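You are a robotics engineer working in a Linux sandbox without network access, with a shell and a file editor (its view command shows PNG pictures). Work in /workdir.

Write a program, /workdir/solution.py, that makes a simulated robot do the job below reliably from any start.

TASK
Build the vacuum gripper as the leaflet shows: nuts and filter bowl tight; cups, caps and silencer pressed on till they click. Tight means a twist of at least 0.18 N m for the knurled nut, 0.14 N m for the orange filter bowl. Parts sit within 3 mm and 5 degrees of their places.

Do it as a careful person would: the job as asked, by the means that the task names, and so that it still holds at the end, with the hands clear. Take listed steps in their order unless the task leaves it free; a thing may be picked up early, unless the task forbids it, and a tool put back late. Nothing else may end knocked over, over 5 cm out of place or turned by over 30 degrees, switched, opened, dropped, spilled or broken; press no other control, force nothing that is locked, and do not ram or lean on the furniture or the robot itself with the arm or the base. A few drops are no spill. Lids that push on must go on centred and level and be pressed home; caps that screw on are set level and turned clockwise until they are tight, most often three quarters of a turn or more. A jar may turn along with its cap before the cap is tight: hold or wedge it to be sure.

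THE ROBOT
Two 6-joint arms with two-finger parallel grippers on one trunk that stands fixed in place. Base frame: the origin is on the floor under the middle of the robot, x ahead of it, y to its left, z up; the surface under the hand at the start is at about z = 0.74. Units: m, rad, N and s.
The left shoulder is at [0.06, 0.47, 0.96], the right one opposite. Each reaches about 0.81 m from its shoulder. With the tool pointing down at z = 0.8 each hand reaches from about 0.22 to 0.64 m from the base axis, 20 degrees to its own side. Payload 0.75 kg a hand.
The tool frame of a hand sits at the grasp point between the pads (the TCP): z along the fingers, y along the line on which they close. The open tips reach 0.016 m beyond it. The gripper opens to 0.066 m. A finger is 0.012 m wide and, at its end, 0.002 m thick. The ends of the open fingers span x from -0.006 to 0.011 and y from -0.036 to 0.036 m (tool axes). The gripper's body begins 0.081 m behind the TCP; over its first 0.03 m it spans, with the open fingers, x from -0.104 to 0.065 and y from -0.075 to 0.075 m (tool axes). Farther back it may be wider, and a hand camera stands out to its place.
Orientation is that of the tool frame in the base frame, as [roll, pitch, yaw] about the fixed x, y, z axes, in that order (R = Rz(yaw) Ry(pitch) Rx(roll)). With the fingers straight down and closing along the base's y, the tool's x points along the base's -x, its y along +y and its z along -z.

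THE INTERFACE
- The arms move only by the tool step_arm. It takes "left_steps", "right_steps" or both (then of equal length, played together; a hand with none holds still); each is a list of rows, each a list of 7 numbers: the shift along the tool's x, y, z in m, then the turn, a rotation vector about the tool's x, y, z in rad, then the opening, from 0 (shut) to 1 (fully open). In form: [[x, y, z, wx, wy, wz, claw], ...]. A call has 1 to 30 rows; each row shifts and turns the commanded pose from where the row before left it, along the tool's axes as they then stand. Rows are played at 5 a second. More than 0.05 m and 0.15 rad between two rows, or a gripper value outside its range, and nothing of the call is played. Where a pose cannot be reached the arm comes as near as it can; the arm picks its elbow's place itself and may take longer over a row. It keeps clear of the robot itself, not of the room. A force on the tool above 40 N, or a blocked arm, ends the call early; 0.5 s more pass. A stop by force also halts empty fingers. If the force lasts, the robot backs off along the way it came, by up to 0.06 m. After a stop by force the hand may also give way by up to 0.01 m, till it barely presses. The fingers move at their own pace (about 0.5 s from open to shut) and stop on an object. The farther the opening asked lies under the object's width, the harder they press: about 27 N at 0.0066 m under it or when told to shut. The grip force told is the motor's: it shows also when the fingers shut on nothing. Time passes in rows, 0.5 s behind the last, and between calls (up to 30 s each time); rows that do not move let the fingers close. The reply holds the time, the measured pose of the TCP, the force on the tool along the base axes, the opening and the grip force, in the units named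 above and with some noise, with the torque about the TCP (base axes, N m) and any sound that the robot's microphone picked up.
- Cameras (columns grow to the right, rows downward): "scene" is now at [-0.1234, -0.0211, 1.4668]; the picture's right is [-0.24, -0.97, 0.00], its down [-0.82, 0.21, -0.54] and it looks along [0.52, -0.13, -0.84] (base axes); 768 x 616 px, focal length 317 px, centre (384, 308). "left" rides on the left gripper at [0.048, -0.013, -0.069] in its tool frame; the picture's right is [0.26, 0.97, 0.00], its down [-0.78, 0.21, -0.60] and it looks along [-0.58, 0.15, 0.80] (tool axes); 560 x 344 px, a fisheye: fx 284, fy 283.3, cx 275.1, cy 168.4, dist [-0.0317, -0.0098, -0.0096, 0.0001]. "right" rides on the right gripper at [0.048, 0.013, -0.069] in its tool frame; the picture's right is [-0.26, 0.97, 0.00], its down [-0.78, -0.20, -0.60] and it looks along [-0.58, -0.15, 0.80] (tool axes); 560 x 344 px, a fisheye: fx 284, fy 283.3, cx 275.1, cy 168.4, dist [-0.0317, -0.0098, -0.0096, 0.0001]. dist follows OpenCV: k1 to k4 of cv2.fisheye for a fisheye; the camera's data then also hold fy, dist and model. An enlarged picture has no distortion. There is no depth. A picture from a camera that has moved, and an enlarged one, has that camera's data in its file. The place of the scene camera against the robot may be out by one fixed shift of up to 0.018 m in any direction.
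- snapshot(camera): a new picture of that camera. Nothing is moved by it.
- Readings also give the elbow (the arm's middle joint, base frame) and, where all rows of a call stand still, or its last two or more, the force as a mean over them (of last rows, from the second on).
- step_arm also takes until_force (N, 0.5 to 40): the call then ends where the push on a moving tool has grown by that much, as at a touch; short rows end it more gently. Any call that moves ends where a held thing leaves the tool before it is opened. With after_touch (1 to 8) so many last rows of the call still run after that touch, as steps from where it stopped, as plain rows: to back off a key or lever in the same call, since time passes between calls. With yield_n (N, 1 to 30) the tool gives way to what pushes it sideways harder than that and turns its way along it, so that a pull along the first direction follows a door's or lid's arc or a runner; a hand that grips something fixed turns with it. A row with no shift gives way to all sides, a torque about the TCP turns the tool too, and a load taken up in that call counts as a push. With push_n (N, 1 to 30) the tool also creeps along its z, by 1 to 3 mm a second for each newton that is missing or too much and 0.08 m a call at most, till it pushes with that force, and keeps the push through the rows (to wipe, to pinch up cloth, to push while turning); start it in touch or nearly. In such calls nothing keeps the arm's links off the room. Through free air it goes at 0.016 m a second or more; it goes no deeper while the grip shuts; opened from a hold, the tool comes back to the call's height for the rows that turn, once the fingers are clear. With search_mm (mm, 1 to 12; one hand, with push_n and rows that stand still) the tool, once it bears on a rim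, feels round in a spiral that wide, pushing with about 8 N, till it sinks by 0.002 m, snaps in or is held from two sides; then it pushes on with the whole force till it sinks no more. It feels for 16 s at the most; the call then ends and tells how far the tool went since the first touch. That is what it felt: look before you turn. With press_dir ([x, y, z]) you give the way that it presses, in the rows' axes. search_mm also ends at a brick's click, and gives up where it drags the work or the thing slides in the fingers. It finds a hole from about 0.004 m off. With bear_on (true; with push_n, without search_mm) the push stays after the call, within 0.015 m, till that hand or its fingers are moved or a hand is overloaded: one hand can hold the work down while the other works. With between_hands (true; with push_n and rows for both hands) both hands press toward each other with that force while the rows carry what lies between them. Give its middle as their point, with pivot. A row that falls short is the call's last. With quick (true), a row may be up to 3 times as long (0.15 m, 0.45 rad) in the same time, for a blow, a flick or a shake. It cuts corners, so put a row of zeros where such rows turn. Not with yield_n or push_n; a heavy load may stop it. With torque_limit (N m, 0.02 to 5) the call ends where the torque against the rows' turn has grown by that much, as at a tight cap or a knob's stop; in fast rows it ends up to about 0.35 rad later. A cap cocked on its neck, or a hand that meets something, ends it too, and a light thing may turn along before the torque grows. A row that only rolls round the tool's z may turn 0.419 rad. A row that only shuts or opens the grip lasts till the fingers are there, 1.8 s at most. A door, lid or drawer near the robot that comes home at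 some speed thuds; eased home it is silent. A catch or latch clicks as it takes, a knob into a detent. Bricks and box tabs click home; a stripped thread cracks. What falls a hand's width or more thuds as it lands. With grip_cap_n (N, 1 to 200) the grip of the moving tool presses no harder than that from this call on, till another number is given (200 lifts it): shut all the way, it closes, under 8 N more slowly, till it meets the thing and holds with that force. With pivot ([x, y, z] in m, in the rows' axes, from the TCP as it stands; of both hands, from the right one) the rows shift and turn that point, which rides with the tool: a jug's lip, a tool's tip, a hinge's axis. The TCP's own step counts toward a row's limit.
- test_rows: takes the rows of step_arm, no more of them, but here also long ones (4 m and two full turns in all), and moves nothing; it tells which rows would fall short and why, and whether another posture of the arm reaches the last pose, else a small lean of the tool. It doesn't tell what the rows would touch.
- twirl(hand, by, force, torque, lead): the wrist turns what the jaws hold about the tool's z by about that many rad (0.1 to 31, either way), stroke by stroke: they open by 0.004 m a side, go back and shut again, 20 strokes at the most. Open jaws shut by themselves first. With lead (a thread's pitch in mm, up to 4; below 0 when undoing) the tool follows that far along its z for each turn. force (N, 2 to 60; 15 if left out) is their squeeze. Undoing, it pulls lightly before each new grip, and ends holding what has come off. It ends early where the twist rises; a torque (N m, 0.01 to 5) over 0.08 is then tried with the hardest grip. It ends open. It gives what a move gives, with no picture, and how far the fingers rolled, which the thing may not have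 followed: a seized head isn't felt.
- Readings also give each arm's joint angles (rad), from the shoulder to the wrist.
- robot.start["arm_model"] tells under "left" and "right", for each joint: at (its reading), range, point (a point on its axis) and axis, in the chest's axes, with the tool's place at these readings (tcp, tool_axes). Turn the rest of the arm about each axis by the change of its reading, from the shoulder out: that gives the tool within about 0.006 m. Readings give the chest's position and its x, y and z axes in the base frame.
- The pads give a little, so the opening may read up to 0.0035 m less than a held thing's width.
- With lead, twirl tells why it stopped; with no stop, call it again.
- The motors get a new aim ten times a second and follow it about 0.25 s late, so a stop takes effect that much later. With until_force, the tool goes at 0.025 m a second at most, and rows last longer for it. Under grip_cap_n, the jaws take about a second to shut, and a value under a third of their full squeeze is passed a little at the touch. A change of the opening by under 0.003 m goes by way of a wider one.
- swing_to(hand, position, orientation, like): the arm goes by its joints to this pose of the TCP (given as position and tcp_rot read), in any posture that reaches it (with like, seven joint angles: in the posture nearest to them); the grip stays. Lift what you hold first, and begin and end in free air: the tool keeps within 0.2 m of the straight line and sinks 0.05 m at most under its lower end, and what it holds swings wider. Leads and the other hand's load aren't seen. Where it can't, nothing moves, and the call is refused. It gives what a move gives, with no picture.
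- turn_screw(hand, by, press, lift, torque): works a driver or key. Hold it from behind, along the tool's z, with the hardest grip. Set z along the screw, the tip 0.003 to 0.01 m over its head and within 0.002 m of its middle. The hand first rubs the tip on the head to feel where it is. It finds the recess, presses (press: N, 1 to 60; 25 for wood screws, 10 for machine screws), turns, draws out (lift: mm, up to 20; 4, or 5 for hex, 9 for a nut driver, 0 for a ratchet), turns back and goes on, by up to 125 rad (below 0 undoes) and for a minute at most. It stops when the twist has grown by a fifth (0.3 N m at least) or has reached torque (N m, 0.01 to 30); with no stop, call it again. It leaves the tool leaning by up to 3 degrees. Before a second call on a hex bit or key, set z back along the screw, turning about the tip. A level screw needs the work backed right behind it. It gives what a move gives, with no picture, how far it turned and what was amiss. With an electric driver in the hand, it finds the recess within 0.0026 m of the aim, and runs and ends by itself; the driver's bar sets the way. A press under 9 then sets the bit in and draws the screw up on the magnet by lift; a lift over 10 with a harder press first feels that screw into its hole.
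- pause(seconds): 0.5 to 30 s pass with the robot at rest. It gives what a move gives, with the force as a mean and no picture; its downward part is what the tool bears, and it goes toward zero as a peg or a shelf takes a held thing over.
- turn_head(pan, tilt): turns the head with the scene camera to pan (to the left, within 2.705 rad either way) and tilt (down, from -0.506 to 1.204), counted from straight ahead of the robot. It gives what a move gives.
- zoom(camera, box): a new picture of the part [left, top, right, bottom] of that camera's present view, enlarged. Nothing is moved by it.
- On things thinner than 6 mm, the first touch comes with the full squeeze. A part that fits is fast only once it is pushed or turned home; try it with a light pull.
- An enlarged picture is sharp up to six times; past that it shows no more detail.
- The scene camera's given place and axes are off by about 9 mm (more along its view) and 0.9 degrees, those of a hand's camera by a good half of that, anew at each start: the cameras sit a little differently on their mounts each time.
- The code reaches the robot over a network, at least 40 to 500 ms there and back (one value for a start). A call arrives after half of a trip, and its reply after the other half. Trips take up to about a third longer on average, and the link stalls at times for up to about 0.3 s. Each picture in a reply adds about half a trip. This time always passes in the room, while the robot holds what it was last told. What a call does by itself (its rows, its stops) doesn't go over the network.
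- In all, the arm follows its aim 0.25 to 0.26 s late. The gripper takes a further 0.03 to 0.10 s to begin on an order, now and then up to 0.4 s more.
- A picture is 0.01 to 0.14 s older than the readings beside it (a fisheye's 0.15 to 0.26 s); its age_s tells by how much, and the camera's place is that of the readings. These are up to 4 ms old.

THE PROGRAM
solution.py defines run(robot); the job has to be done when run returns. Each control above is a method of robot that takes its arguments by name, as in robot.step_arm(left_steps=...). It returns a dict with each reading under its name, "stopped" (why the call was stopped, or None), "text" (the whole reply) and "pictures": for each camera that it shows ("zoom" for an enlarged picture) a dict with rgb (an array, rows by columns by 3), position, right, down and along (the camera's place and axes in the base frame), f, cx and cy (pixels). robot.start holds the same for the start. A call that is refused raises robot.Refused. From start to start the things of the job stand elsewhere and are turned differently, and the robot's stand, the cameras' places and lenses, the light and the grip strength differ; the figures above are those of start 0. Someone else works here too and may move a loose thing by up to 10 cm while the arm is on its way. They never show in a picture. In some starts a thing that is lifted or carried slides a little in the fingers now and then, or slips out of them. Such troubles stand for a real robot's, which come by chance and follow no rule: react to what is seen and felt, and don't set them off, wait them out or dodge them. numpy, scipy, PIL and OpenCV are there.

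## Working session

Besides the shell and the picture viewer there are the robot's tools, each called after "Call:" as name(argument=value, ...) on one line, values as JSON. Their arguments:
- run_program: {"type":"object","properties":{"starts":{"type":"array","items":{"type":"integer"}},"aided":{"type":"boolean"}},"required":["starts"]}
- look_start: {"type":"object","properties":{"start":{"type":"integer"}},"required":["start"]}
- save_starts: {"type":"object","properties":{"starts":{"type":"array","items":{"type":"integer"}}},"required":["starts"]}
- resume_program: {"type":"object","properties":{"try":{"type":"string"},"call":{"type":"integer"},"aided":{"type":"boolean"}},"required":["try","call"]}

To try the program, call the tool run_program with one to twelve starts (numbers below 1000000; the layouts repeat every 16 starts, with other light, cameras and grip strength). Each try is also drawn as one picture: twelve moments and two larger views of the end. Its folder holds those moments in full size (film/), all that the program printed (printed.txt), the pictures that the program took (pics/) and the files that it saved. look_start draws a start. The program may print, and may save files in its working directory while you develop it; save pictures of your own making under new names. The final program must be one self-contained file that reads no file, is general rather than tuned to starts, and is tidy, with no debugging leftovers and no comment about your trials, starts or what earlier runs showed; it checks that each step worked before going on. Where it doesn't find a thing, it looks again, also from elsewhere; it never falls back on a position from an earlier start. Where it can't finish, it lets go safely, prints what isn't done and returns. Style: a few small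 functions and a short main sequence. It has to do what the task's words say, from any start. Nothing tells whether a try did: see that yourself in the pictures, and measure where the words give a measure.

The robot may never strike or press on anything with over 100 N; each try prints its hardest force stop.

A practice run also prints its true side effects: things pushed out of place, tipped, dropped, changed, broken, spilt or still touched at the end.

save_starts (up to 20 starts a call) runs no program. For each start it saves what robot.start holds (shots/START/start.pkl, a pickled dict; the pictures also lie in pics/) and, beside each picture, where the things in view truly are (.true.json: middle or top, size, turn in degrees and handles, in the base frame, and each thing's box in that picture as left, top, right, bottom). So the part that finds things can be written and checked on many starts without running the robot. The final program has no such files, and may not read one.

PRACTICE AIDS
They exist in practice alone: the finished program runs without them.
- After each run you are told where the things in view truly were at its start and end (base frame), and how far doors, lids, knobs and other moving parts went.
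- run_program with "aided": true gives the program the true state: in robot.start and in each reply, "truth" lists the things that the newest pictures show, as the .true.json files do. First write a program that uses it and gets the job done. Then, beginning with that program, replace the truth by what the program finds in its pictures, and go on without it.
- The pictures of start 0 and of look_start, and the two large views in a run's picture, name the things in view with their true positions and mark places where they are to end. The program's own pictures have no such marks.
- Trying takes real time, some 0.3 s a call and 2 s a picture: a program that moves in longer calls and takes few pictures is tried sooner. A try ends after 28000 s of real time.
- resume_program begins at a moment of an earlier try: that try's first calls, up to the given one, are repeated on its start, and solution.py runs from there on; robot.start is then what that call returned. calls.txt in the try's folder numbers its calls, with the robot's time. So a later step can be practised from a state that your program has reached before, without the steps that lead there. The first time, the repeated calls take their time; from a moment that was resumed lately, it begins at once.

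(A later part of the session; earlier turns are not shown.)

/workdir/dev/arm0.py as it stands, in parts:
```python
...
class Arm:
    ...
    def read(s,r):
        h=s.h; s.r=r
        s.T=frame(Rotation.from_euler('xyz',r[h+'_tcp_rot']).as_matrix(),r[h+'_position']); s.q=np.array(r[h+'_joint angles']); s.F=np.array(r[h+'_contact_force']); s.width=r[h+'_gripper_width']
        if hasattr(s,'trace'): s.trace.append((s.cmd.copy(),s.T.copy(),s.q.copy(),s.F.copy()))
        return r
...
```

Call:
run_program(starts=[0,1,3,10], aided=true)

```text
start 0: the program ran to its end; ended at 2513 s after 1324 calls; force stops 0; side effects: none; picture: runs/023_start0/film.png
truly, at the start (base frame, m): blue spacer middle [0.397, -0.184, 0.756], turned -95.0 degrees; blue spacer middle [0.534, 0.103, 0.756], turned 100.0 degrees; blue spacer middle [0.348, -0.136, 0.756], turned -96.0 degrees; blue spacer middle [0.462, 0.113, 0.756], turned 91.0 degrees; filter cartridge middle [0.435, 0.196, 0.761], turned 49.0 degrees; knurled nut middle [0.644, -0.121, 0.754], turned 6.0 degrees; suction cup middle [0.518, -0.355, 0.761], turned -37.0 degrees; knurled nut middle [0.635, -0.171, 0.754], turned -111.0 degrees; suction cup middle [0.387, -0.438, 0.761], turned 79.0 degrees; knurled nut middle [0.493, 0.214, 0.754], turned -129.0 degrees; suction cup middle [0.426, -0.091, 0.761], turned 129.0 degrees; knurled nut middle [0.371, -0.002, 0.754], turned -64.0 degrees; suction cup middle [0.674, -0.411, 0.753], turned 8.0 degrees; red blanking cap middle [0.448, -0.3, 0.756], turned 100.0 degrees; red blanking cap middle [0.399, -0.243, 0.756], turned 146.0 degrees; orange filter bowl middle [0.574, 0.178, 0.764], turned -97.0 degrees
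truly, at the end (base frame, m): blue spacer middle [0.575, -0.093, 0.774], turned 162.0 degrees; blue spacer middle [0.499, -0.244, 0.774], turned 5.0 degrees; blue spacer middle [0.575, -0.243, 0.774], turned 93.0 degrees; knurled nut middle [0.575, -0.094, 0.788], turned -24.0 degrees; suction cup middle [0.499, -0.094, 0.809], turned 112.0 degrees; knurled nut middle [0.499, -0.244, 0.788], turned 25.0 degrees; suction cup middle [0.499, -0.244, 0.809], turned -180.0 degrees; knurled nut middle [0.499, -0.094, 0.788], turned -50.0 degrees; suction cup middle [0.575, -0.244, 0.809], turned -166.0 degrees; knurled nut middle [0.575, -0.244, 0.788], turned -46.0 degrees; suction cup middle [0.575, -0.094, 0.809], turned 77.0 degrees; red blanking cap middle [0.581, -0.169, 0.778], turned -172.0 degrees; red blanking cap middle [0.493, -0.169, 0.778], turned -92.0 degrees; orange filter bowl middle [0.537, -0.141, 0.783], turned 175.0 degrees; bronze silencer middle [0.537, -0.199, 0.785], turned 7.0 degrees; address label middle [0.614, -0.67, 0.815], turned -90.0 degrees
Looking again, because the spacer is not down on its seat.
Looking again, because the spacer is not where it was.
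Looking again, because the spacer is not down on its seat.
The vacuum gripper is built.

start 1: the program ran to its end; ended at 2919 s after 1686 calls; force stops 0; side effects: none; picture: runs/023_start1/film.png
truly, at the start (base frame, m): blue spacer middle [0.543, 0.237, 0.756], turned -100.0 degrees; blue spacer middle [0.583, 0.351, 0.756], turned 21.0 degrees; blue spacer middle [0.641, 0.26, 0.756], turned -7.0 degrees; blue spacer middle [0.67, 0.168, 0.749], turned 90.0 degrees; filter cartridge middle [0.443, 0.026, 0.761], turned -59.0 degrees; knurled nut middle [0.371, -0.099, 0.754], turned 131.0 degrees; suction cup middle [0.615, -0.356, 0.761], turned -71.0 degrees; knurled nut middle [0.495, 0.264, 0.754], turned 46.0 degrees; suction cup middle [0.647, -0.054, 0.761], turned 9.0 degrees; knurled nut middle [0.537, 0.169, 0.754], turned -164.0 degrees; suction cup middle [0.394, -0.031, 0.761], turned -110.0 degrees; knurled nut middle [0.348, 0.15, 0.754], turned 18.0 degrees; suction cup middle [0.421, -0.31, 0.761], turned 172.0 degrees; red blanking cap middle [0.428, -0.238, 0.756], turned -158.0 degrees; red blanking cap middle [0.384, 0.041, 0.756], turned -157.0 degrees; orange filter bowl middle [0.423, 0.32, 0.764], turned 146.0 degrees
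truly, at the end (base frame, m): blue spacer middle [0.575, -0.094, 0.774], turned -179.0 degrees; blue spacer middle [0.499, -0.094, 0.774], turned 180.0 degrees; knurled nut middle [0.575, -0.094, 0.788], turned -8.0 degrees; suction cup middle [0.575, -0.094, 0.809], turned -8.0 degrees; knurled nut middle [0.499, 0.056, 0.788], turned 147.0 degrees; suction cup middle [0.499, -0.094, 0.809], turned -100.0 degrees; knurled nut middle [0.575, 0.056, 0.788], turned 100.0 degrees; suction cup middle [0.575, 0.056, 0.809], turned -165.0 degrees; knurled nut middle [0.499, -0.094, 0.788], turned 40.0 degrees; suction cup middle [0.499, 0.056, 0.809], turned -68.0 degrees; red blanking cap middle [0.581, -0.019, 0.778], turned 106.0 degrees; red blanking cap middle [0.493, -0.019, 0.778], turned 136.0 degrees; orange filter bowl middle [0.537, 0.009, 0.783], turned 11.0 degrees; bronze silencer middle [0.537, -0.049, 0.785], turned 158.0 degrees; brown mailer left front ear middle [0.393, -0.733, 0.741], turned to -0.0 degrees (shut 90.0, open 0.0); brown mailer left inner wall middle [0.485, -0.656, 0.741], turned to 0.0 degrees (shut 90.0, open 0.0)
truly, parts that move: brown mailer left front ear turns from 90 (shut) to 0 (open) degrees: -0 at the start, -0 to -0 on the way, -0 at the end; brown mailer left inner wall turns from 90 (shut) to 0 (open) degrees: 0 at the start, 0 to 0 on the way, 0 at the end
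Looking again, because the filter cartridge is not down on its seat.
Looking again, because the filter cartridge is not where it was.
Looking again, because the filter cartridge is not where it was.
Looking again, because there is no hold on the filter cartridge.
Looking again, because there is no hold on the filter cartridge.
Looking again, because the spacer is not down on its seat.
Looking again, because the cup is not down on its seat.
The vacuum gripper is built.

start 3: the program ran to its end; ended at 2476 s after 1298 calls; force stops 0; side effects: none; picture: runs/023_start3/film.png
truly, at the start (base frame, m): blue spacer middle [0.571, 0.33, 0.756], turned -23.0 degrees; blue spacer middle [0.594, -0.112, 0.756], turned -11.0 degrees; blue spacer middle [0.329, 0.196, 0.756], turned 8.0 degrees; blue spacer middle [0.33, 0.065, 0.756], turned -48.0 degrees; filter cartridge middle [0.504, 0.342, 0.761], turned 41.0 degrees; knurled nut middle [0.553, 0.243, 0.754], turned 34.0 degrees; suction cup middle [0.378, -0.1, 0.761], turned -156.0 degrees; knurled nut middle [0.392, 0.081, 0.754], turned 55.0 degrees; suction cup middle [0.462, -0.263, 0.761], turned 62.0 degrees; knurled nut middle [0.563, 0.114, 0.754], turned -150.0 degrees; suction cup middle [0.453, -0.327, 0.761], turned 1.0 degrees; knurled nut middle [0.332, 0.341, 0.754], turned 66.0 degrees; suction cup middle [0.312, -0.167, 0.761], turned 147.0 degrees; red blanking cap middle [0.597, -0.044, 0.756], turned -106.0 degrees; red blanking cap middle [0.497, -0.363, 0.756], turned -8.0 degrees; orange filter bowl middle [0.349, 0.279, 0.764], turned -134.0 degrees
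truly, at the end (base frame, m): blue spacer middle [0.524, 0.055, 0.774], turned -113.0 degrees; blue spacer middle [0.447, -0.094, 0.774], turned -101.0 degrees; blue spacer middle [0.448, 0.056, 0.774], turned 119.0 degrees; blue spacer middle [0.523, -0.095, 0.774], turned -77.0 degrees; knurled nut middle [0.448, 0.056, 0.788], turned -86.0 degrees; suction cup middle [0.524, 0.055, 0.809], turned 173.0 degrees; knurled nut middle [0.524, 0.055, 0.788], turned -17.0 degrees; suction cup middle [0.523, -0.095, 0.809], turned 162.0 degrees; knurled nut middle [0.447, -0.094, 0.788], turned -127.0 degrees; suction cup middle [0.447, -0.094, 0.809], turned -110.0 degrees; knurled nut middle [0.523, -0.095, 0.788], turned 121.0 degrees; suction cup middle [0.448, 0.056, 0.809], turned -93.0 degrees; red blanking cap middle [0.442, -0.019, 0.778], turned -39.0 degrees; red blanking cap middle [0.53, -0.02, 0.778], turned -79.0 degrees; orange filter bowl middle [0.486, 0.008, 0.783], turned -42.0 degrees; bronze silencer middle [0.486, -0.05, 0.785], turned 177.0 degrees
Looking again, because the fingers met something on their way down.
Looking again, because stopped in row 4 (right hand): the held thing left the tool; the commanded pose is now the measured one.
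The vacuum gripper is built.

start 10: the program ran to its end; ended at 1911 s after 1233 calls; force stops 0; side effects: none; picture: runs/023_start10/film.png
truly, at the start (base frame, m): blue spacer middle [0.385, -0.026, 0.756], turned 87.0 degrees; blue spacer middle [0.641, 0.224, 0.748], turned -62.0 degrees; blue spacer middle [0.395, 0.027, 0.756], turned 146.0 degrees; blue spacer middle [0.443, 0.209, 0.756], turned -168.0 degrees; filter cartridge middle [0.499, 0.167, 0.761], turned 104.0 degrees; knurled nut middle [0.336, -0.078, 0.754], turned 86.0 degrees; suction cup middle [0.577, -0.246, 0.761], turned -132.0 degrees; knurled nut middle [0.322, 0.232, 0.754], turned 13.0 degrees; suction cup middle [0.616, -0.336, 0.753], turned -10.0 degrees; knurled nut middle [0.584, 0.201, 0.754], turned -91.0 degrees; suction cup middle [0.34, -0.318, 0.761], turned -21.0 degrees; knurled nut middle [0.403, 0.257, 0.754], turned -155.0 degrees; suction cup middle [0.432, -0.277, 0.761], turned 10.0 degrees; red blanking cap middle [0.33, -0.012, 0.756], turned 118.0 degrees; red blanking cap middle [0.614, -0.172, 0.748], turned 90.0 degrees; orange filter bowl middle [0.474, 0.358, 0.757], turned -3.0 degrees
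truly, at the end (base frame, m): blue spacer middle [0.524, -0.145, 0.774], turned -60.0 degrees; blue spacer middle [0.525, 0.006, 0.774], turned -92.0 degrees; blue spacer middle [0.448, -0.144, 0.774], turned 64.0 degrees; knurled nut middle [0.524, -0.145, 0.788], turned 146.0 degrees; suction cup middle [0.524, -0.145, 0.809], turned -46.0 degrees; knurled nut middle [0.524, 0.005, 0.788], turned 138.0 degrees; suction cup middle [0.448, 0.005, 0.809], turned 79.0 degrees; knurled nut middle [0.448, 0.005, 0.788], turned -75.0 degrees; suction cup middle [0.524, 0.005, 0.809], turned 116.0 degrees; knurled nut middle [0.448, -0.145, 0.788], turned -58.0 degrees; suction cup middle [0.448, -0.145, 0.809], turned -68.0 degrees; red blanking cap middle [0.53, -0.07, 0.778], turned 80.0 degrees; red blanking cap middle [0.442, -0.07, 0.778], turned 54.0 degrees; orange filter bowl middle [0.486, -0.042, 0.783], turned -122.0 degrees; bronze silencer middle [0.486, -0.1, 0.785], turned 78.0 degrees; address label middle [0.564, -0.57, 0.815], turned -90.0 degrees
The vacuum gripper is built.
```

```bash
cd /workdir; mkdir -p bak; cp -r dev bak/dev023; for s in 0 1 3 10; do echo == $s; grep -B3 "height by count" runs/023_start$s/log.txt | grep -v '^--' | cut -c1-200 | sed 's/  stroke//; s/back.*//' ; grep "screw" runs/023_start$s/log.txt | tr '\n' ';'; done
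```

```text
== 0
 21 twist 0.09 32.9 (0.06 -0.8 xy1.2 z1 F17) (0.01 -0.6 xy1.2 z1 F14) (-0.01 0.1 xy1.1 z1 F14) (0.00 -0.1 xy1.3 z1 F7) (0.07 0.1 xy1.7 z1 F18) (0.06 0.0 xy1.4 z1 F17) (0.07 0.1 xy2.1 z1 F20) o
 18 twist 0.21 32.3 (0.08 -0.5 xy0.7 z0 F18) (0.04 -0.6 xy0.8 z1 F11) (-0.01 0.1 xy1.1 z1 F13) (0.02 0.4 xy1.0 z1 F17) (0.09 0.3 xy1.3 z1 F19) (0.32 -0.8 xy1.7 z1 F18) open 0.2 
 3 twist 0.41 32.9 (0.46 -3.0 xy2.9 z0 F13) open -0.7 
  height by count 0.26
 23 twist 0.01 25.6 (0.02 -0.7 xy0.3 z0 F20) (0.02 -0.6 xy0.5 z0 F16) (0.00 -0.4 xy0.5 z0 F21) (-0.03 -0.6 xy0.9 z0 F14) (0.06 -0.3 xy1.0 z0 F13) (0.05 -0.7 xy1.0 z1 F13) (0.03 -0.8 xy1.4 z1 F
 21 twist 0.35 25.8 (0.01 -0.5 xy1.2 z-0 F18) (0.04 -0.6 xy0.8 z-0 F19) (0.02 -0.2 xy1.1 z0 F20) (-0.06 -0.2 xy1.5 z0 F18) (0.13 -1.0 xy1.7 z0 F8) (0.07 -0.5 xy0.9 z1 F12) (0.29 -1.7 xy0.9 z1 
 12 twist 0.27 25.6 (0.14 -1.1 xy0.4 z1 F19) (0.03 -1.1 xy1.4 z1 F22) (0.20 -1.7 xy0.8 z1 F15) (0.32 -2.8 xy0.9 z1 F15) open -0.3 
  height by count -0.14
 11 twist 0.19 25.6 (0.02 -0.2 xy0.8 z1 F21) (0.00 0.1 xy0.8 z1 F20) (0.04 0.2 xy0.3 z1 F18) (0.09 -0.0 xy0.9 z1 F19) open -0.0 
 11 twist 0.25 25.3 (-0.02 -0.7 xy0.7 z2 F18) (-0.02 -0.0 xy0.6 z2 F16) (0.06 0.2 xy1.0 z2 F20) (0.17 -0.4 xy1.1 z2 F20) open -0.3 
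 6 twist 0.25 25.8 (0.11 -0.7 xy2.1 z0 F22) (0.30 -1.3 xy4.1 z0 F29) open -0.3 
  height by count 0.64
 23 twist 0.12 25.6 (0.13 -0.8 xy1.1 z1 F6) (0.03 -0.4 xy1.0 z1 F16) (0.04 -0.6 xy1.0 z1 F12) (0.00 -0.4 xy0.9 z1 F15) (0.07 -0.6 xy0.8 z1 F11) (0.02 -0.3 xy0.7 z1 F12) (0.01 -0.3 xy0.6 z1 F7)
 15 twist 0.3 25.3 (0.06 -0.7 xy0.6 z-1 F6) (0.12 -0.6 xy0.5 z-1 F0) (0.04 -0.7 xy0.6 z-1 F14) (0.03 -0.9 xy0.9 z-1 F14) (0.32 -2.0 xy1.0 z-0 F8) open -0.5 
 3 twist 0.3 26.0 (0.32 -2.0 xy0.8 z-1 F3) open -0.2 
  height by count -0.42
 21 twist 0.09 26.0 (-0.04 -0.3 xy1.0 z0 F19) (0.01 -0.1 xy1.2 z0 F15) (0.02 -0.3 xy1.1 z0 F13) (0.00 -0.1 xy1.0 z0 F12) (0.09 -0.2 xy0.9 z0 F21) (0.09 -0.3 xy1.1 z1 F20) (0.12 -0.2 xy1.0 z1 F
 21 twist 0.34 25.8 (0.05 -0.4 xy0.7 z-0 F20) (0.01 -0.3 xy1.0 z0 F16) (0.00 -0.2 xy1.0 z0 F17) (0.01 -0.0 xy1.0 z0 F11) (0.05 -0.3 xy1.3 z0 F18) (0.03 0.1 xy1.3 z0 F18) (0.31 -1.2 xy1.7 z1 F1
 6 twist 0.33 25.3 (0.16 -1.6 xy2.7 z1 F21) (0.31 -2.2 xy2.1 z0 F22) open -0.2 
  height by count -0.25
256 486 screw filter bowl right 22 lean 0.3;573 1042 screw nut right 24 lean 0.1;704 1311 screw nut right 12 lean 0.5;874 1622 screw nut right 24 lean 0.0;1005 1887 screw nut right 22 lean 0.2;== 1
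 7 twist 0.05 32.8 (0.06 -0.2 xy2.1 z1 F21) (0.04 0.3 xy1.8 z1 F12) (0.10 -0.1 xy1.6 z1 F12) open 0.2 
 7 twist 0.19 32.4 (0.06 -0.3 xy1.8 z-2 F15) (0.07 0.3 xy1.5 z-2 F21) (0.11 0.6 xy1.4 z-2 F14) open 0.7 
 7 twist 0.17 32.2 (0.02 -0.7 xy1.3 z-0 F16) (0.09 0.3 xy0.9 z0 F19) (0.10 -0.1 xy0.9 z0 F13) open 0.1 
  height by count 0.53
 13 twist 0.04 25.7 (0.07 -0.4 xy0.5 z-1 F12) (0.01 0.1 xy0.9 z-1 F11) (-0.05 0.8 xy1.1 z-1 F8) (0.15 0.1 xy1.0 z-1 F17) (0.13 0.0 xy1.0 z-1 F16) open 0.2 
 3 twist 0.29 25.6 (0.37 -1.6 xy0.8 z-0 F16) open -1.3 
 3 twist 0.45 25.7 (0.51 -2.0 xy3.3 z0 F22) open -1.9 
  height by count 0.06
 7 twist 0.0 25.6 (-0.01 -0.0 xy1.4 z-1 F12) (0.05 0.2 xy1.3 z-1 F18) (0.06 0.1 xy1.3 z-1 F18) open 0.1 
 7 twist 0.26 25.7 (0.00 0.1 xy1.4 z-0 F15) (0.04 -0.1 xy1.2 z-0 F17) (0.19 -0.5 xy1.1 z-0 F22) open -0.4 
 3 twist 0.4 25.6 (0.36 -1.5 xy1.6 z1 F15) open -1.2 
  height by count -0.0
 17 twist 0.04 25.7 (0.06 -0.6 xy0.6 z1 F13) (0.02 0.4 xy0.8 z0 F11) (-0.01 0.5 xy1.1 z1 F9) (0.01 1.2 xy1.1 z1 F20) (0.07 0.7 xy1.1 z1 F19) (0.12 0.4 xy1.0 z0 F18) open 0.5 
 17 twist 0.25 25.4 (0.12 -0.3 xy0.9 z-0 F15) (0.07 -0.1 xy1.2 z-0 F8) (0.00 0.9 xy1.5 z0 F6) (0.04 1.3 xy1.6 z-0 F21) (0.11 0.9 xy1.8 z0 F22) (0.33 -0.1 xy1.5 z-0 F21) open 0.3 
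 3 twist 0.45 25.4 (0.39 -2.2 xy2.6 z-0 F17) open -2.1 
  height by count 0.22
 23 twist 0.11 25.7 (0.06 -0.4 xy0.7 z0 F20) (0.04 -0.3 xy1.0 z0 F19) (0.05 -0.3 xy0.9 z0 F17) (0.03 -0.3 xy0.9 z1 F15) (0.03 -0.6 xy0.9 z1 F10) (0.11 -0.2 xy1.1 z0 F15) (0.04 -0.4 xy0.8 z1 F2
 15 twist 0.42 25.2 (0.09 -0.0 xy0.5 z-0 F21) (0.04 -0.1 xy0.6 z-0 F20) (0.03 -0.5 xy1.1 z-0 F20) (0.12 -0.7 xy1.1 z-0 F15) (0.43 -3.1 xy0.3 z-0 F11) open -0.5 
 3 twist 0.36 25.7 (0.47 -2.8 xy1.8 z-1 F19) open -0.3 
  height by count 0.26
298 582 screw filter bowl right 8 lean 0.6;679 1229 screw nut right 14 lean 0.5;847 1525 screw nut left 8 lean 0.5;1092 1912 screw nut left 18 lean 0.4;1236 2180 screw nut right 24 lean 0.2;== 3
 13 twist 0.03 33.0 (0.05 -0.8 xy1.7 z-1 F13) (0.00 -0.3 xy1.6 z-1 F11) (0.10 0.1 xy1.6 z-1 F17) (0.11 -0.8 xy1.0 z-1 F14) (0.09 -0.5 xy1.1 z-1 F15) open -0.4 
 12 twist 0.21 32.3 (0.13 -0.1 xy0.5 z-1 F16) (0.01 -0.2 xy1.0 z-1 F10) (0.04 0.4 xy1.0 z-1 F22) (0.31 -0.4 xy1.6 z-0 F20) open -0.2 
 3 twist 0.41 32.3 (0.27 -1.5 xy3.5 z-1 F20) open -1.3 
  height by count 0.19
 13 twist 0.19 25.8 (0.08 -0.3 xy1.8 z1 F21) (0.00 -0.1 xy1.7 z1 F23) (0.00 -0.1 xy0.6 z1 F19) (0.20 -0.5 xy0.6 z1 F20) (0.31 -1.5 xy0.6 z1 F20) open -1.2 
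 6 twist 0.38 25.5 (0.19 -1.4 xy3.2 z-1 F23) (0.33 -1.8 xy3.3 z-0 F22) open -1.7 
 6 twist 0.33 25.8 (0.21 -1.1 xy2.8 z-1 F21) (0.28 -1.3 xy3.9 z-1 F23) open -0.9 
  height by count -0.47
 6 twist 0.18 25.5 (0.24 -1.5 xy1.9 z1 F21) (0.27 -1.7 xy2.6 z1 F20) open -0.6 
 6 twist 0.31 25.8 (0.19 -1.4 xy2.6 z1 F19) (0.31 -1.7 xy1.0 z1 F18) open -0.2 
 18 twist 0.24 25.8 (0.20 -1.3 xy1.9 z1 F20) (0.23 -1.8 xy1.8 z1 F19) (0.16 -1.2 xy0.7 z1 F13) (0.06 -0.5 xy0.8 z1 F15) (0.21 -0.9 xy1.9 z1 F12) (0.31 -1.4 xy0.4 z1 F19) open -1.2 
  height by count -1.78
 23 twist 0.15 25.5 (0.05 -0.4 xy0.8 z-0 F19) (0.09 -0.4 xy1.0 z-0 F19) (0.02 -0.4 xy0.9 z0 F21) (0.00 -0.5 xy1.2 z0 F1) (0.04 -0.2 xy1.3 z-0 F14) (0.10 -0.2 xy1.2 z0 F15) (0.11 -0.3 xy1.2 z0 
 15 twist 0.27 25.5 (0.08 -0.2 xy0.2 z-0 F15) (0.02 -0.1 xy0.1 z-0 F17) (0.02 -0.3 xy0.5 z0 F14) (0.04 -0.2 xy0.4 z-0 F7) (0.30 -2.0 xy0.7 z0 F20) open -1.8 
 3 twist 0.34 25.8 (0.35 -2.2 xy0.3 z1 F21) open -1.9 
  height by count 0.43
 23 twist 0.05 25.8 (-0.01 -0.4 xy0.5 z-1 F9) (0.00 -0.3 xy1.0 z-1 F14) (0.01 -0.3 xy1.2 z-0 F18) (0.01 -0.6 xy1.1 z-0 F10) (0.19 -1.2 xy2.4 z0 F14) (0.19 -1.1 xy1.3 z1 F17) (0.23 -1.8 xy1.1 z
 9 twist 0.3 25.5 (-0.04 -0.5 xy0.3 z1 F13) (0.11 -1.2 xy1.1 z1 F3) (0.28 -2.1 xy0.6 z2 F19) open -0.2 
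 21 twist 0.23 25.5 (0.03 -0.4 xy1.1 z2 F3) (0.18 -1.6 xy0.9 z2 F16) (0.20 -1.7 xy0.9 z1 F19) (0.24 -1.7 xy1.8 z1 F16) (0.09 -0.6 xy1.4 z1 F19) (0.15 -1.2 xy0.8 z2 F16) (0.30 -2.1 xy0.5 z2 F5)
  height by count -0.68
156 276 screw filter bowl right 14 lean 0.5;434 756 screw nut left 14 lean 0.4;605 1093 screw nut right 20 lean 0.3;627 1131 screw nut right 20 lean 0.3;732 1365 screw nut right 20 lean 0.3;830 1549 screw nut left 24 lean 0.2;954 1807 screw nut right 24 lean 0.0;== 10
 17 twist -0.05 32.3 (0.02 -0.2 xy1.2 z-0 F19) (-0.02 -0.3 xy1.3 z0 F18) (0.02 -0.6 xy1.5 z0 F5) (0.03 -0.5 xy1.7 z0 F14) (0.10 -0.4 xy1.8 z0 F18) (0.07 -0.6 xy1.7 z0 F20) open -0.2 
 9 twist 0.63 32.1 (0.07 -0.4 xy0.8 z-0 F18) (0.17 -0.7 xy0.8 z-0 F19) (0.70 -3.8 xy1.4 z0 F9) open -0.2 
 3 twist 0.27 32.1 (0.33 -2.2 xy3.6 z1 F24) open -0.3 
  height by count -1.07
 23 twist 0.1 25.8 (0.03 -0.3 xy1.3 z1 F22) (0.00 -0.2 xy1.7 z1 F13) (-0.01 -0.3 xy1.5 z1 F4) (-0.02 -0.3 xy1.7 z1 F17) (0.01 -0.5 xy1.7 z1 F12) (0.00 -0.2 xy1.6 z1 F14) (0.04 -0.0 xy1.6 z1 F1
 15 twist 0.36 25.8 (0.00 -0.4 xy0.6 z1 F15) (-0.03 -0.2 xy0.2 z1 F18) (-0.05 -0.0 xy0.4 z1 F17) (0.02 -0.7 xy0.3 z1 F11) (0.34 -2.4 xy0.6 z1 F17) open -0.2 
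 3 twist 0.29 25.8 (0.31 -2.3 xy1.0 z1 F19) open -0.5 
  height by count 0.14
 11 twist 0.04 25.8 (0.07 -0.2 xy1.2 z0 F17) (0.03 -0.0 xy0.8 z0 F18) (0.11 0.3 xy0.6 z0 F18) (0.20 -0.2 xy0.8 z0 F19) open 0.4 
 3 twist 0.27 25.8 (0.38 -1.4 xy2.7 z-0 F20) open -0.5 
 3 twist 0.29 25.8 (0.33 -1.7 xy1.7 z0 F21) open -0.2 
  height by count 0.19
 19 twist 0.01 25.3 (0.07 -1.2 xy0.5 z-0 F11) (0.05 -0.6 xy0.7 z-0 F8) (0.00 0.1 xy0.7 z-0 F8) (0.05 0.5 xy0.8 z0 F21) (0.05 0.8 xy1.0 z0 F19) (0.05 0.6 xy1.2 z0 F19) (0.05 0.1 xy1.3 z0 F19) o
 9 twist 0.32 25.8 (0.26 -1.6 xy1.1 z0 F15) (0.26 -1.6 xy3.9 z0 F18) (0.31 -1.4 xy5.6 z0 F24) open -0.2 
 6 twist 0.47 25.6 (0.26 -1.7 xy4.3 z-0 F19) (0.37 -2.0 xy8.0 z-1 F26) open -0.6 
  height by count 0.02
 23 twist -0.05 25.8 (0.07 -0.6 xy0.4 z-0 F1) (0.01 -0.3 xy0.2 z-0 F8) (-0.02 -0.5 xy0.4 z0 F10) (-0.02 -0.5 xy0.7 z0 F14) (-0.03 -0.7 xy1.3 z0 F16) (-0.01 -0.8 xy1.3 z0 F16) (0.00 -0.6 xy1.6 
 15 twist 0.25 25.5 (0.02 -0.3 xy1.1 z1 F5) (0.05 -0.5 xy0.8 z1 F10) (0.10 -0.8 xy0.9 z1 F11) (0.06 -0.7 xy1.2 z2 F12) (0.31 -2.3 xy1.2 z1 F9) open -0.4 
 3 twist 0.26 25.8 (0.30 -2.2 xy2.4 z0 F14) open 0.1 
  height by count 0.31
152 220 screw filter bowl right 18 lean 0.3;434 602 screw nut right 24 lean 0.1;560 828 screw nut left 12 lean 0.5;741 1103 screw nut left 20 lean 0.4;877 1331 screw nut right 24 lean 0.0;
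```

View /workdir/runs/023_start1/film.png

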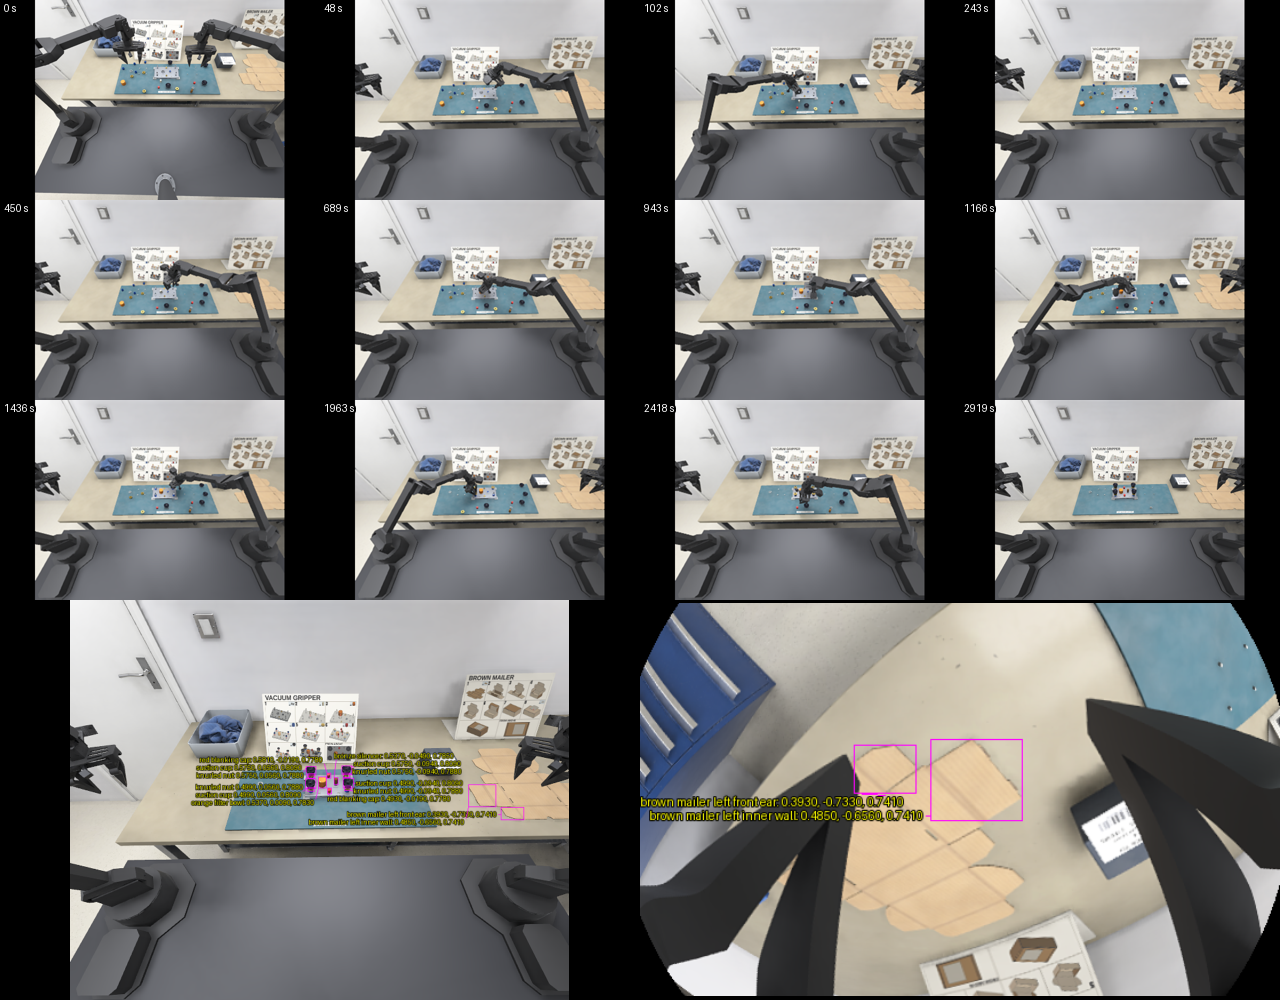

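```bash
cd /workdir; for s in 0 1 3 10; do ls -l --time-style=full-iso runs/023_start$s/ov | sed -n '2p;$p' | awk '{printf "%s ", substr($7,1,8)}'; echo; done; python3 - <<'E'
import re
for r in ['023_start0','023_start1','023_start3','023_start10','022_start3','022_start4','022_start5']:
    L=open(f'runs/{r}/log.txt').read().split('\n'); print(r)
    for i,l in enumerate(L):
        if ' screw ' in l:
            seen=[];n=0;mx=0
            for m in L[i+1:]:
                if 'seat view' in m: seen.append(m)
                if 'stroke' in m:
                    a=m.split(); n+=int(a[1]) if a[1].isdigit() else int(a[2]); mx=max([mx]+[float(x) for x in re.findall(r'\((-?\d\.\d\d) ',m)])
                if len(seen)==2 or 'TROUBLE' in m: break
            f=lambda m:(re.search(r'true foot \[(.*?)\]',m)[1].split()[2],float(m.split('yaw')[1]),re.search(r'\[(.*?)\]',m)[1].split()[2]) if 'true' in m else None
            S=[f(m) for m in seen]; d=(S[0][1]-S[1][1]+180)%360-180 if len(S)==2 and all(S) else None
            print('  ',' '.join(l.split()[3:]),'turned',n*7.5,'maxT',mx,S,'extra',d)
E
```

```text
01:55:34 03:04:53 
01:55:33 03:19:28 
01:55:35 03:10:18 
01:55:30 02:50:45 
023_start0
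   filter bowl right 22 lean 0.3 turned 1102.5 maxT 0.46 [('4.5', 177.0, '4.85'), ('0.5', 175.0, '0.2')] extra 2.0
   nut right 24 lean 0.1 turned 2317.5 maxT 0.32 [('25.', -18.0, '9.52'), ('16.', -46.0, '0.38')] extra 28.0
   nut right 12 lean 0.5 turned 2190.0 maxT 0.3 [('25.', -18.0, '9.77'), ('16.', -25.0, '0.55')] extra 7.0
   nut right 24 lean 0.0 turned 2205.0 maxT 0.32 [('25.', 36.0, '8.77'), ('16.', 24.0, '0.53')] extra 12.0
   nut right 22 lean 0.2 turned 2250.0 maxT 0.31 [('25.', -33.0, '9.13'), ('16.', -50.0, '0.33')] extra 17.0
023_start1
   filter bowl right 8 lean 0.6 turned 945.0 maxT 0.13 [('4.5', -139.0, '4.47'), ('0.5', 11.0, '0.49')] extra -150.0
   nut right 14 lean 0.5 turned 2190.0 maxT 0.51 [('25.', 6.0, '9.19'), ('16.', -9.0, '0.52')] extra 15.0
   nut left 8 lean 0.5 turned 2227.5 maxT 0.36 [('25.', 111.0, '9.28'), ('16.', 100.0, '0.19')] extra 11.0
   nut left 18 lean 0.4 turned 2190.0 maxT 0.39 [('25.', 161.0, '9.34'), ('16.', 146.0, '0.53')] extra 15.0
   nut right 24 lean 0.2 turned 2205.0 maxT 0.47 [('25.', 55.0, '9.45'), ('16.', 40.0, '0.79')] extra 15.0
023_start3
   filter bowl right 14 lean 0.5 turned 1087.5 maxT 0.31 [('4.5', -42.0, '4.72'), ('0.5', -43.0, '-0.')] extra 1.0
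   nut left 14 lean 0.4 turned 2332.5 maxT 0.33 [('25.', -4.0, '9.25'), ('16.', -17.0, '0.3')] extra 13.0
   nut right 20 lean 0.3 turned 0.0 maxT 0 [('25.', 140.0, '9.32')] extra None
   nut right 20 lean 0.3 turned 2137.5 maxT 0.14 [('25.', 140.0, '9.4')] extra None
   nut right 20 lean 0.3 turned 592.5 maxT 0.31 [('16.', 122.0, '0.69'), ('16.', 120.0, '0.52')] extra 2.0
   nut left 24 lean 0.2 turned 2205.0 maxT 0.35 [('25.', -62.0, '9.62'), ('16.', -86.0, '0.54')] extra 24.0
   nut right 24 lean 0.0 turned 2467.5 maxT 0.3 [('25.', -114.0, '9.6'), ('16.', -127.0, '1.02')] extra 13.0
023_start10
   filter bowl right 18 lean 0.3 turned 1110.0 maxT 0.7 [('4.5', -121.0, '3.56'), ('0.5', -121.0, '-0.03')] extra 0.0
   nut right 24 lean 0.1 turned 2205.0 maxT 0.34 [('25.', 156.0, '9.33'), ('16.', 146.0, '0.52')] extra 10.0
   nut left 12 lean 0.5 turned 2190.0 maxT 0.38 [('25.', 148.0, '9.32'), ('16.', 137.0, '-0.06')] extra 11.0
   nut left 20 lean 0.4 turned 2250.0 maxT 0.37 [('25.', -59.0, '9.4'), ('16.', -75.0, '0.64')] extra 16.0
   nut right 24 lean 0.0 turned 2205.0 maxT 0.31 [('25.', -47.0, '9.49'), ('16.', -58.0, '0.6')] extra 11.0
022_start3
   filter bowl right 14 lean 0.5 turned 1170.0 maxT 0 [('4.5', -53.0, '4.39')] extra None
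   filter bowl right 14 lean 0.5 turned 0.0 maxT 0 [('0.5', -53.0, '-0.13')] extra None
   filter bowl right 14 lean 0.5 turned 0.0 maxT 0 [('0.5', -52.0, '0.27')] extra None
   filter bowl right 14 lean 0.5 turned 0.0 maxT 0 [('0.5', -53.0, '0.03')] extra None
   filter bowl right 14 lean 0.5 turned 780.0 maxT 0 [('0.5', -53.0, '0.29')] extra None
   filter bowl right 14 lean 0.5 turned 45.0 maxT 0 [('0.5', -49.0, '0.35')] extra None
   filter bowl right 12 lean 0.4 turned 0.0 maxT 0 [('0.5', -53.0, '0.34')] extra None
   filter bowl right 12 lean 0.4 turned 742.5 maxT 0 [('0.5', -53.0, '0.25')] extra None
022_start4
   filter bowl right 24 lean 0.1 turned 1912.5 maxT 0 [('4.5', -97.0, '4.84')] extra None
   filter bowl right 24 lean 0.1 turned 0.0 maxT 0 [('0.5', -95.0, '0.25')] extra None
   filter bowl right 24 lean 0.1 turned 345.0 maxT 0 [('0.5', -95.0, '0.3')] extra None
   filter bowl right 24 lean 0.1 turned 15.0 maxT 0 [('0.5', -95.0, '0.43')] extra None
022_start5
   filter bowl right 24 lean 0.1 turned 22.5 maxT 0 [('4.5', 70.0, '3.7'), ('4.5', 44.0, '3.78')] extra 26.0
   filter bowl right 24 lean 0.1 turned 390.0 maxT 0 [('4.5', 44.0, '3.89'), ('2.5', 7.0, '2.03')] extra 37.0
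   nut right 24 lean nan turned 2242.5 maxT 0 [('25.', -165.0, '9.53')] extra None
   nut right 24 lean nan turned 0.0 maxT 0 [('16.', 175.0, '0.35')] extra None
```

```bash
cd /workdir; f(){ grep -v '^ *File\|^ *~\|^ *return\|^ *raise\|^arm.T\|^$\|^  fitted\|plate slid' runs/023_start$1/log.txt; }; f 0 | grep -B9 -A4 TROUBLE | cut -c1-300
```

```text
  width 0.0177 held [ 0.24  1.32 11.2 ]
  load view [0.83 0.78 0.49] [0.44 0.03 0.13] [-0.  0. -0.]
  plate view 0.71 [-0.79  0.24  0.57] [ 0.24  0.33 -0.14]
  moved 0.34
  over seat [-75.  -41.1  53. ] | true foot [-75.87 -39.81  54.  ] err [ 0.87 -1.17 -1.01] tilt 1 yaw -176.0
  enter (1.2 -0.6 -13.7 16.0 2) (0.2 -1.2 -9.2 13.0 2) (-0.1 -0.0 -8.5 10.0 -5) (-0.7 0.0 -5.7 7.0 3) (-0.8 0.1 -4.9 4.0 4) (0.6 -1.1 1.4 1.0 4)
  home [ -0.77   1.38 -28.64]  (-0.1 0.8 -31.3 30.6 4) (-0.8 1.4 -31.6 25.6 8)
  plate view 0.73 [-0.16 -0.6   0.72] [ 0.26 -0.04  0.15]
  seat view 0.97 [-0.23  0.26  2.86] | true foot [-75.87 -36.81   0.  ] err [ 0.62 -1.42  2.86] tilt 0 yaw 178.0
TROUBLE 433 the spacer is not down on its seat 
stock 5 12 []
444 810 spacer left -0.2 relay [-272.48   -1.16] [-180.   -87.5] 6.6
  part view 0.19 [10.06 11.24  1.75] [-0.  0.  1.] [0.91 0.4  0.06] | true foot [-342.85  -69.94  -18.  ] err [59.24 78.96  1.77] tilt 0 yaw 101.0
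TROUBLE 447 the spacer is not where it was 
stock 5 12 []
457 837 spacer left -0.2 relay [-342.28  -70.66] [-180.   -87.5] 6.5
  part view 0.97 [-0.95 -0.69  0.87] [ 0. -0.  1.] [-0.  0.  1.] | true foot [-342.85  -69.94  -18.  ] err [ 1.25 -1.67  0.95] tilt 0 yaw 101.0
  straddle (1.4 -1.3 2.1) (-0.2 0.5 0.9) (-0.1 -0.5 -11.5 11.1 4) (0.3 -1.5 -3.6 4.1 5) (-0.5 -0.4 -0.9 0.5 4) (0.1 -1.4 2.1 -0.5 3)
--
  width 0.0178 held [0.53 0.26 8.54]
  load view [0.86 0.8  0.52] [-0.1  -0.09 -0.16] [-0.01 -0.01 -0.  ]
  plate view 0.85 [ 0.74  0.97 -0.9 ] [-0.01 -0.01  0.13]
  moved 0.35
  over seat [ 73.3 -38.   58.2] | true foot [ 72.13 -36.74  57.  ] err [ 1.2  -1.3   1.17] tilt 1 yaw 6.0
  enter (1.8 0.1 -20.3 21.2 1) (-0.3 0.7 -18.1 18.2 2) (-1.2 0.5 -16.1 15.2 4) (-0.3 -0.5 -12.7 12.2 3) (-0.6 -0.8 -10.4 9.2 3) (0.1 -0.4 -7.4 6.2 5) (0.4 -0.7 -3.5 3.2 4) (0.4 -0.6 -1.3 0.2 4) (-0.3 -0.8 -0.6 -1.2 2)
  home [-0.36  0.41 -1.06]  (0.4 0.5 -33.4 32.6 3) (0.2 0.0 -28.8 27.6 3) (0.3 0.9 -22.5 22.6 4) (0.7 0.9 -18.2 17.6 6) (0.2 0.2 -12.3 12.6 4) (-0.1 0.3 -7.2 7.6 4) (-0.1 0.4 -4.2 2.6 6) (-0.4 0.4 -4.1 -1.6 13)
  plate view 0.81 [0.17 0.27 0.07] [-0.13  0.19  0.  ]
  seat view 0.89 [-0.08 -0.19  2.54] | true foot [ 74.13 -36.74   0.  ] err [ 1.05 -1.36  2.54] tilt 0 yaw 6.0
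TROUBLE 528 the spacer is not down on its seat 
stock 6 11 []
538 970 nut right -0.1 final [-167.58 -164.53] [75. 38.] 1.4
  part view 0.72 [-0.17 -0.15  0.07] [-0. -0.  1.] [-0. -0.  1.] | true foot [-167.81 -163.86  -18.  ] err [ 0.37 -0.85  0.18] tilt 0 yaw -64.0
  straddle (0.0 -0.2 1.1) (-0.4 0.8 -10.3 10.9 2) (1.7 1.3 -1.5 3.9 3) (-0.4 -0.7 -2.1 2.4 -4) (-0.1 -0.5 -0.5 0.3 3)
```

```bash
cd /workdir; f(){ grep -v '^ *File\|^ *~\|^ *return\|^ *raise\|^arm.T\|^$\|^  fitted\|plate slid' runs/023_start$1/log.txt; }; f 3 | grep -B4 -A1 TROUBLE | cut -c1-300; echo; echo ==== 1; f 1 | grep -B10 -A2 TROUBLE | cut -c1-270
```

```text
605 1093 screw nut right 20 lean 0.3
  plate view 0.73 [-0.62 -0.29  0.69] [-0.19 -0.22 -0.15]
  seat view 0.95 [ 0.16 -0.17  9.32] | true foot [73.96 39.11 25.  ] err [ 1.2  -0.94  0.32] tilt 0 yaw 140.0
  straddle (0.7 3.5 2.4) (-0.0 1.6 0.6) (-2.6 -1.2 -13.3 11.4 2) (-2.2 -2.8 -11.7 4.4 2)
TROUBLE 617 the fingers met something on their way down 
stock 8 9 []
--
  stroke 19 twist 0.08 25.5 (0.05 -0.2 xy0.3 z-1 F9) (0.06 -0.3 xy0.4 z-1 F9) (0.03 -0.3 xy0.8 z-1 F8) (0.02 0.4 xy0.9 z-1 F19) (0.06 0.0 xy1.2 z-1 F19) (0.05 0.4 xy1.3 z-1 F18) (0.13 0.3 xy1.1 z-1 F17) open 0.5 back [-0.2 -0.2 -1. ]
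  stroke 19 twist 0.02 25.8 (0.08 -0.5 xy1.3 z-1 F15) (0.03 0.0 xy1.6 z-1 F16) (0.00 0.2 xy1.9 z-1 F10) (0.01 0.0 xy1.8 z-1 F16) (0.07 0.3 xy2.2 z-1 F16) (0.07 0.2 xy2.3 z-1 F16) (0.08 0.2 xy2.2 z-1 F16) open 0.2 back [-0.6 -0.2  0.7]
  stroke 19 twist 0.04 25.8 (-0.04 -0.1 xy0.7 z1 F5) (0.02 -0.3 xy1.0 z1 F12) (0.00 -0.3 xy1.2 z1 F7) (0.02 0.3 xy1.3 z1 F15) (0.09 0.4 xy1.6 z1 F17) (0.07 0.3 xy1.5 z1 F15) (0.10 0.1 xy1.5 z1 F18) open 0.3 back [ 0.5  0.1 -0.3]
   # 722 step_arm {} stopped in row 4 (right hand): the held thing left the tool; the commanded pose is now the measured one | 
TROUBLE 722 stopped in row 4 (right hand): the held thing left the tool; the commanded pose is now the measured one  * UP))
    self.play(np.clip(aims, self.chain.least, self.chain.high - 0.01), **options)

==== 1
  width 0.0124 held [0.94 0.71 9.96]
  load view [0.84 0.69 0.58] [-0.23  0.21 -0.12] [0.01 0.01 0.01]
  plate view 0.77 [ 0.32 -0.31  0.42] [ 0.1  -0.22 -0.05]
  moved 0.7
  load view [0.57 0.61 0.55] [-2.61  0.1   2.89] [ 0.01 -0.    0.01]
  over seat [-28.8   0.1  18.5] | true foot [-27.96   1.08  23.  ] err [-0.75 -1.   -4.47] tilt 0 yaw -103.0
  enter (0.4 -0.4 -13.0 13.5 4) (0.1 -0.5 -10.0 10.5 3) (0.4 -0.9 -5.8 7.5 3) (-0.6 -0.0 -3.2 4.5 4) (-0.2 0.2 -1.3 1.5 4) (-0.2 0.2 -1.1 0.2 4) (-0.4 0.4 -1.2 -0.9 5) (-0.6 0.3 -1.2 -2.1 8) (-0.6 0.3 -1.2 -3.3 8) (-0.5 0.2 -1.1 -4.4 10) (-0.5 0.3 -1.1 -5.5 11)
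  home [-0.67  0.46 -2.67]  (-0.5 0.3 -5.8 0.9 10) (-0.7 0.5 -5.7 -4.1 13)
  plate view 0.64 [-0.54  0.29  0.22] [0.12 0.   0.09]
  seat view 0.84 [1.19 0.37 5.04] | true foot [-29.95  -0.92   2.  ] err [1.52 2.31 3.24] tilt 15 yaw -105.0
TROUBLE 126 the filter cartridge is not down on its seat 
stock 0 17 [('spacer', (0.54, 0.94), 0.07), ('filter cartridge', (0.39, 0.57), 0.06)]
137 247 filter cartridge right -2.0 relay [91.22 40.2 ] [ 151.32 -121.1 ] 11.2
  part view 0.54 [ 5.57 -2.09  0.34] [-0.02  1.    0.06] [1.  0.  0.1] | true foot [-29.95  -0.92   2.  ] err [123.31  46.68  -6.73] tilt 15 yaw -105.0
141 271 filter cartridge right 1.5 relay [93.36 45.75] [ 151.32 -121.1 ] 36.0
  part view 0.42 [ 2.27 -1.86 -0.26] [1.  0.  0.1] [-0.04  0.99  0.1 ] | true foot [-29.95  -0.92   2.  ] err [125.19  48.93  -6.99] tilt 15 yaw -105.0
TROUBLE 144 the filter cartridge is not where it was 
stock 0 16 [('spacer', (0.54, 0.96), 0.07)]
  sweep 0.0 17
157 309 filter cartridge left -1.6 relay [-75.41 -60.58] [-136.4  -116.18] 10.1
  part view 0.59 [10.47 10.99  0.12] [1.   0.01 0.1 ] [0.   1.   0.08] | true foot [-29.95  -0.92   2.  ] err [-56.35 -49.09  -6.85] tilt 15 yaw -105.0
163 335 filter cartridge left -0.6 final [-86.3  -50.01] [-28.  -0.] 4.0
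  part view 0.44 [-2.31 13.49  6.22] [0.   1.   0.08] [0. 0. 1.] | true foot [-29.95  -0.92   2.  ] err [-69.86 -51.27  -0.63] tilt 15 yaw -105.0
TROUBLE 166 the filter cartridge is not where it was 
stock 0 17 [('spacer', (0.54, 0.97), 0.07), ('filter cartridge', (0.42, 0.52), 0.04)]
176 358 filter cartridge left -2.1 relay [-91.53  40.72] [-136.4  -116.18] 12.5
  part view 0.53 [ 8.68 -2.97  1.81] [ 0.   -1.    0.04] [-0.01 -0.99  0.16] | true foot [-29.95  -0.92   2.  ] err [-58.52  50.29  -5.54] tilt 15 yaw -105.0
TROUBLE 180 there is no hold on the filter cartridge 
stock 0 17 [('spacer', (0.54, 0.96), 0.07), ('filter cartridge', (0.42, 0.52), 0.05)]
191 397 filter cartridge left -2.1 relay [-91.5   40.69] [-136.4  -116.18] 12.5
  part view 0.52 [ 8.47 -3.14  1.97] [-0.   -1.    0.05] [-0.02 -0.99  0.17] | true foot [-29.95  -0.92   2.  ] err [-58.33  50.06  -5.34] tilt 15 yaw -105.0
TROUBLE 195 there is no hold on the filter cartridge 
stock 0 16 [('spacer', (0.54, 0.96), 0.07)]
  sweep 0.0 17
--
  straddle (-0.6 -1.5 2.5) (0.1 -1.3 -7.3 9.5 4) (-0.8 -0.2 -1.2 2.5 3) (-1.2 0.4 -0.9 1.2 -5) (0.2 -0.2 0.3 0.2 -5)
  width 0.0176 held [-0.19  0.11 11.57]
  load view [0.9  0.81 0.74] [-0.42  0.23 -0.32] [0.   0.01 0.  ]
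  plate view 0.67 [1.15 0.6  0.12] [-0.12 -0.06 -0.04]
  moved 0.35
  over seat [-76.9  38.2  49.7] | true foot [-75.98  38.05  49.  ] err [-0.88  0.14  0.75] tilt 0 yaw -95.0
  enter (0.5 -1.3 -10.9 12.8 2) (-0.1 0.0 -8.9 9.8 2) (0.7 0.5 -6.0 6.8 3) (0.9 -1.1 -2.4 3.8 2) (-0.8 0.1 -0.5 1.3 3)
  home [-0.6   0.34 -0.34]  (0.4 0.2 -31.7 32.5 3) (-0.2 0.1 -26.8 27.5 3) (0.1 -0.4 -20.7 22.5 3) (0.2 -0.4 -15.0 17.5 4) (-0.6 0.1 -10.3 12.5 3) (-0.3 0.3 -5.8 7.5 4) (0.1 0.1 -3.5 2.5 5) (-0.3 0.5 -3.5 -1.0 9) (-0.6 0.3 -3.3 -4.5 14)
  plate view 0.68 [ 0.09 -0.03 -0.4 ] [ 0.02  0.21 -0.03]
  seat view 1.0 [ 0.55 -0.41  2.53] | true foot [-73.98  38.05   0.  ] err [-0.59  0.52  2.53] tilt 0 yaw -96.0
TROUBLE 446 the spacer is not down on its seat 
stock 3 14 [('spacer', (0.54, 0.96), 0.07)]
456 828 spacer left 0.0 relay [-257.13    8.26] [-130.  -127.5] 6.9
--
  enter (-0.1 1.3 -9.2 11.0 1) (-0.5 0.3 -6.2 8.0 1) (-0.9 0.1 -5.0 5.0 -0) (-1.3 -0.5 -4.8 2.0 10) (-1.6 -0.8 -4.8 -1.0 8) (-2.7 -1.5 -4.2 -4.0 11)
  NOT IN [-2.7  -1.49 -8.22]
  plate view 0.83 [0.4  0.19 0.08] [0.03 0.04 0.01]
  moved 0.53
  load view [0.31 0.29 0.54] [-5.65  0.42 -1.75] [  0.03 -12.96   0.01]
  over seat [ 76.2 -39.3  48.2] | true foot [ 75.07 -33.86  49.  ] err [ 0.47 -2.7  -1.15] tilt 14 yaw -99.0
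  enter (0.4 -0.8 -9.6 11.1 -4) (0.1 0.5 -8.4 8.1 -2) (0.5 1.4 -5.5 5.1 5) (-0.9 -0.1 -5.4 2.1 7) (-1.5 -0.5 -5.1 -0.9 8) (-1.8 -1.2 1.0 -3.9 6)
  home [-3.37 -1.77  1.09]  (0.1 -1.1 -12.5 11.0 2) (0.1 -1.1 -12.2 9.0 5) (-0.2 -1.1 -11.8 7.0 8) (-0.4 -1.1 -11.0 5.0 9) (-0.5 -1.0 -10.3 3.0 12) (-0.6 -1.1 -9.5 1.0 12) (-1.8 -1.5 -9.0 -1.0 13) (-1.9 -1.5 -9.0 -3.0 14) (-2.3 -1.5 -8.9 -5.0 16) (-3.4 -1.8 -8.9 -7.0 17
  plate view 0.73 [-0.2  -0.07  0.36] [-0.1   0.02  0.17]
  seat view 0.89 [-0.02 -0.35 -0.37] | true foot [ 74.07 -35.86  30.  ] err [ 1.34 -2.16 -0.37] tilt 0 yaw -101.0
TROUBLE 1606 the cup is not down on its seat 
stock 15 2 [('cup', 0, 1.0)]
1617 2810 cup right -0.6 final [ 290.81 -114.38] [-75. -38.] 0.9
```

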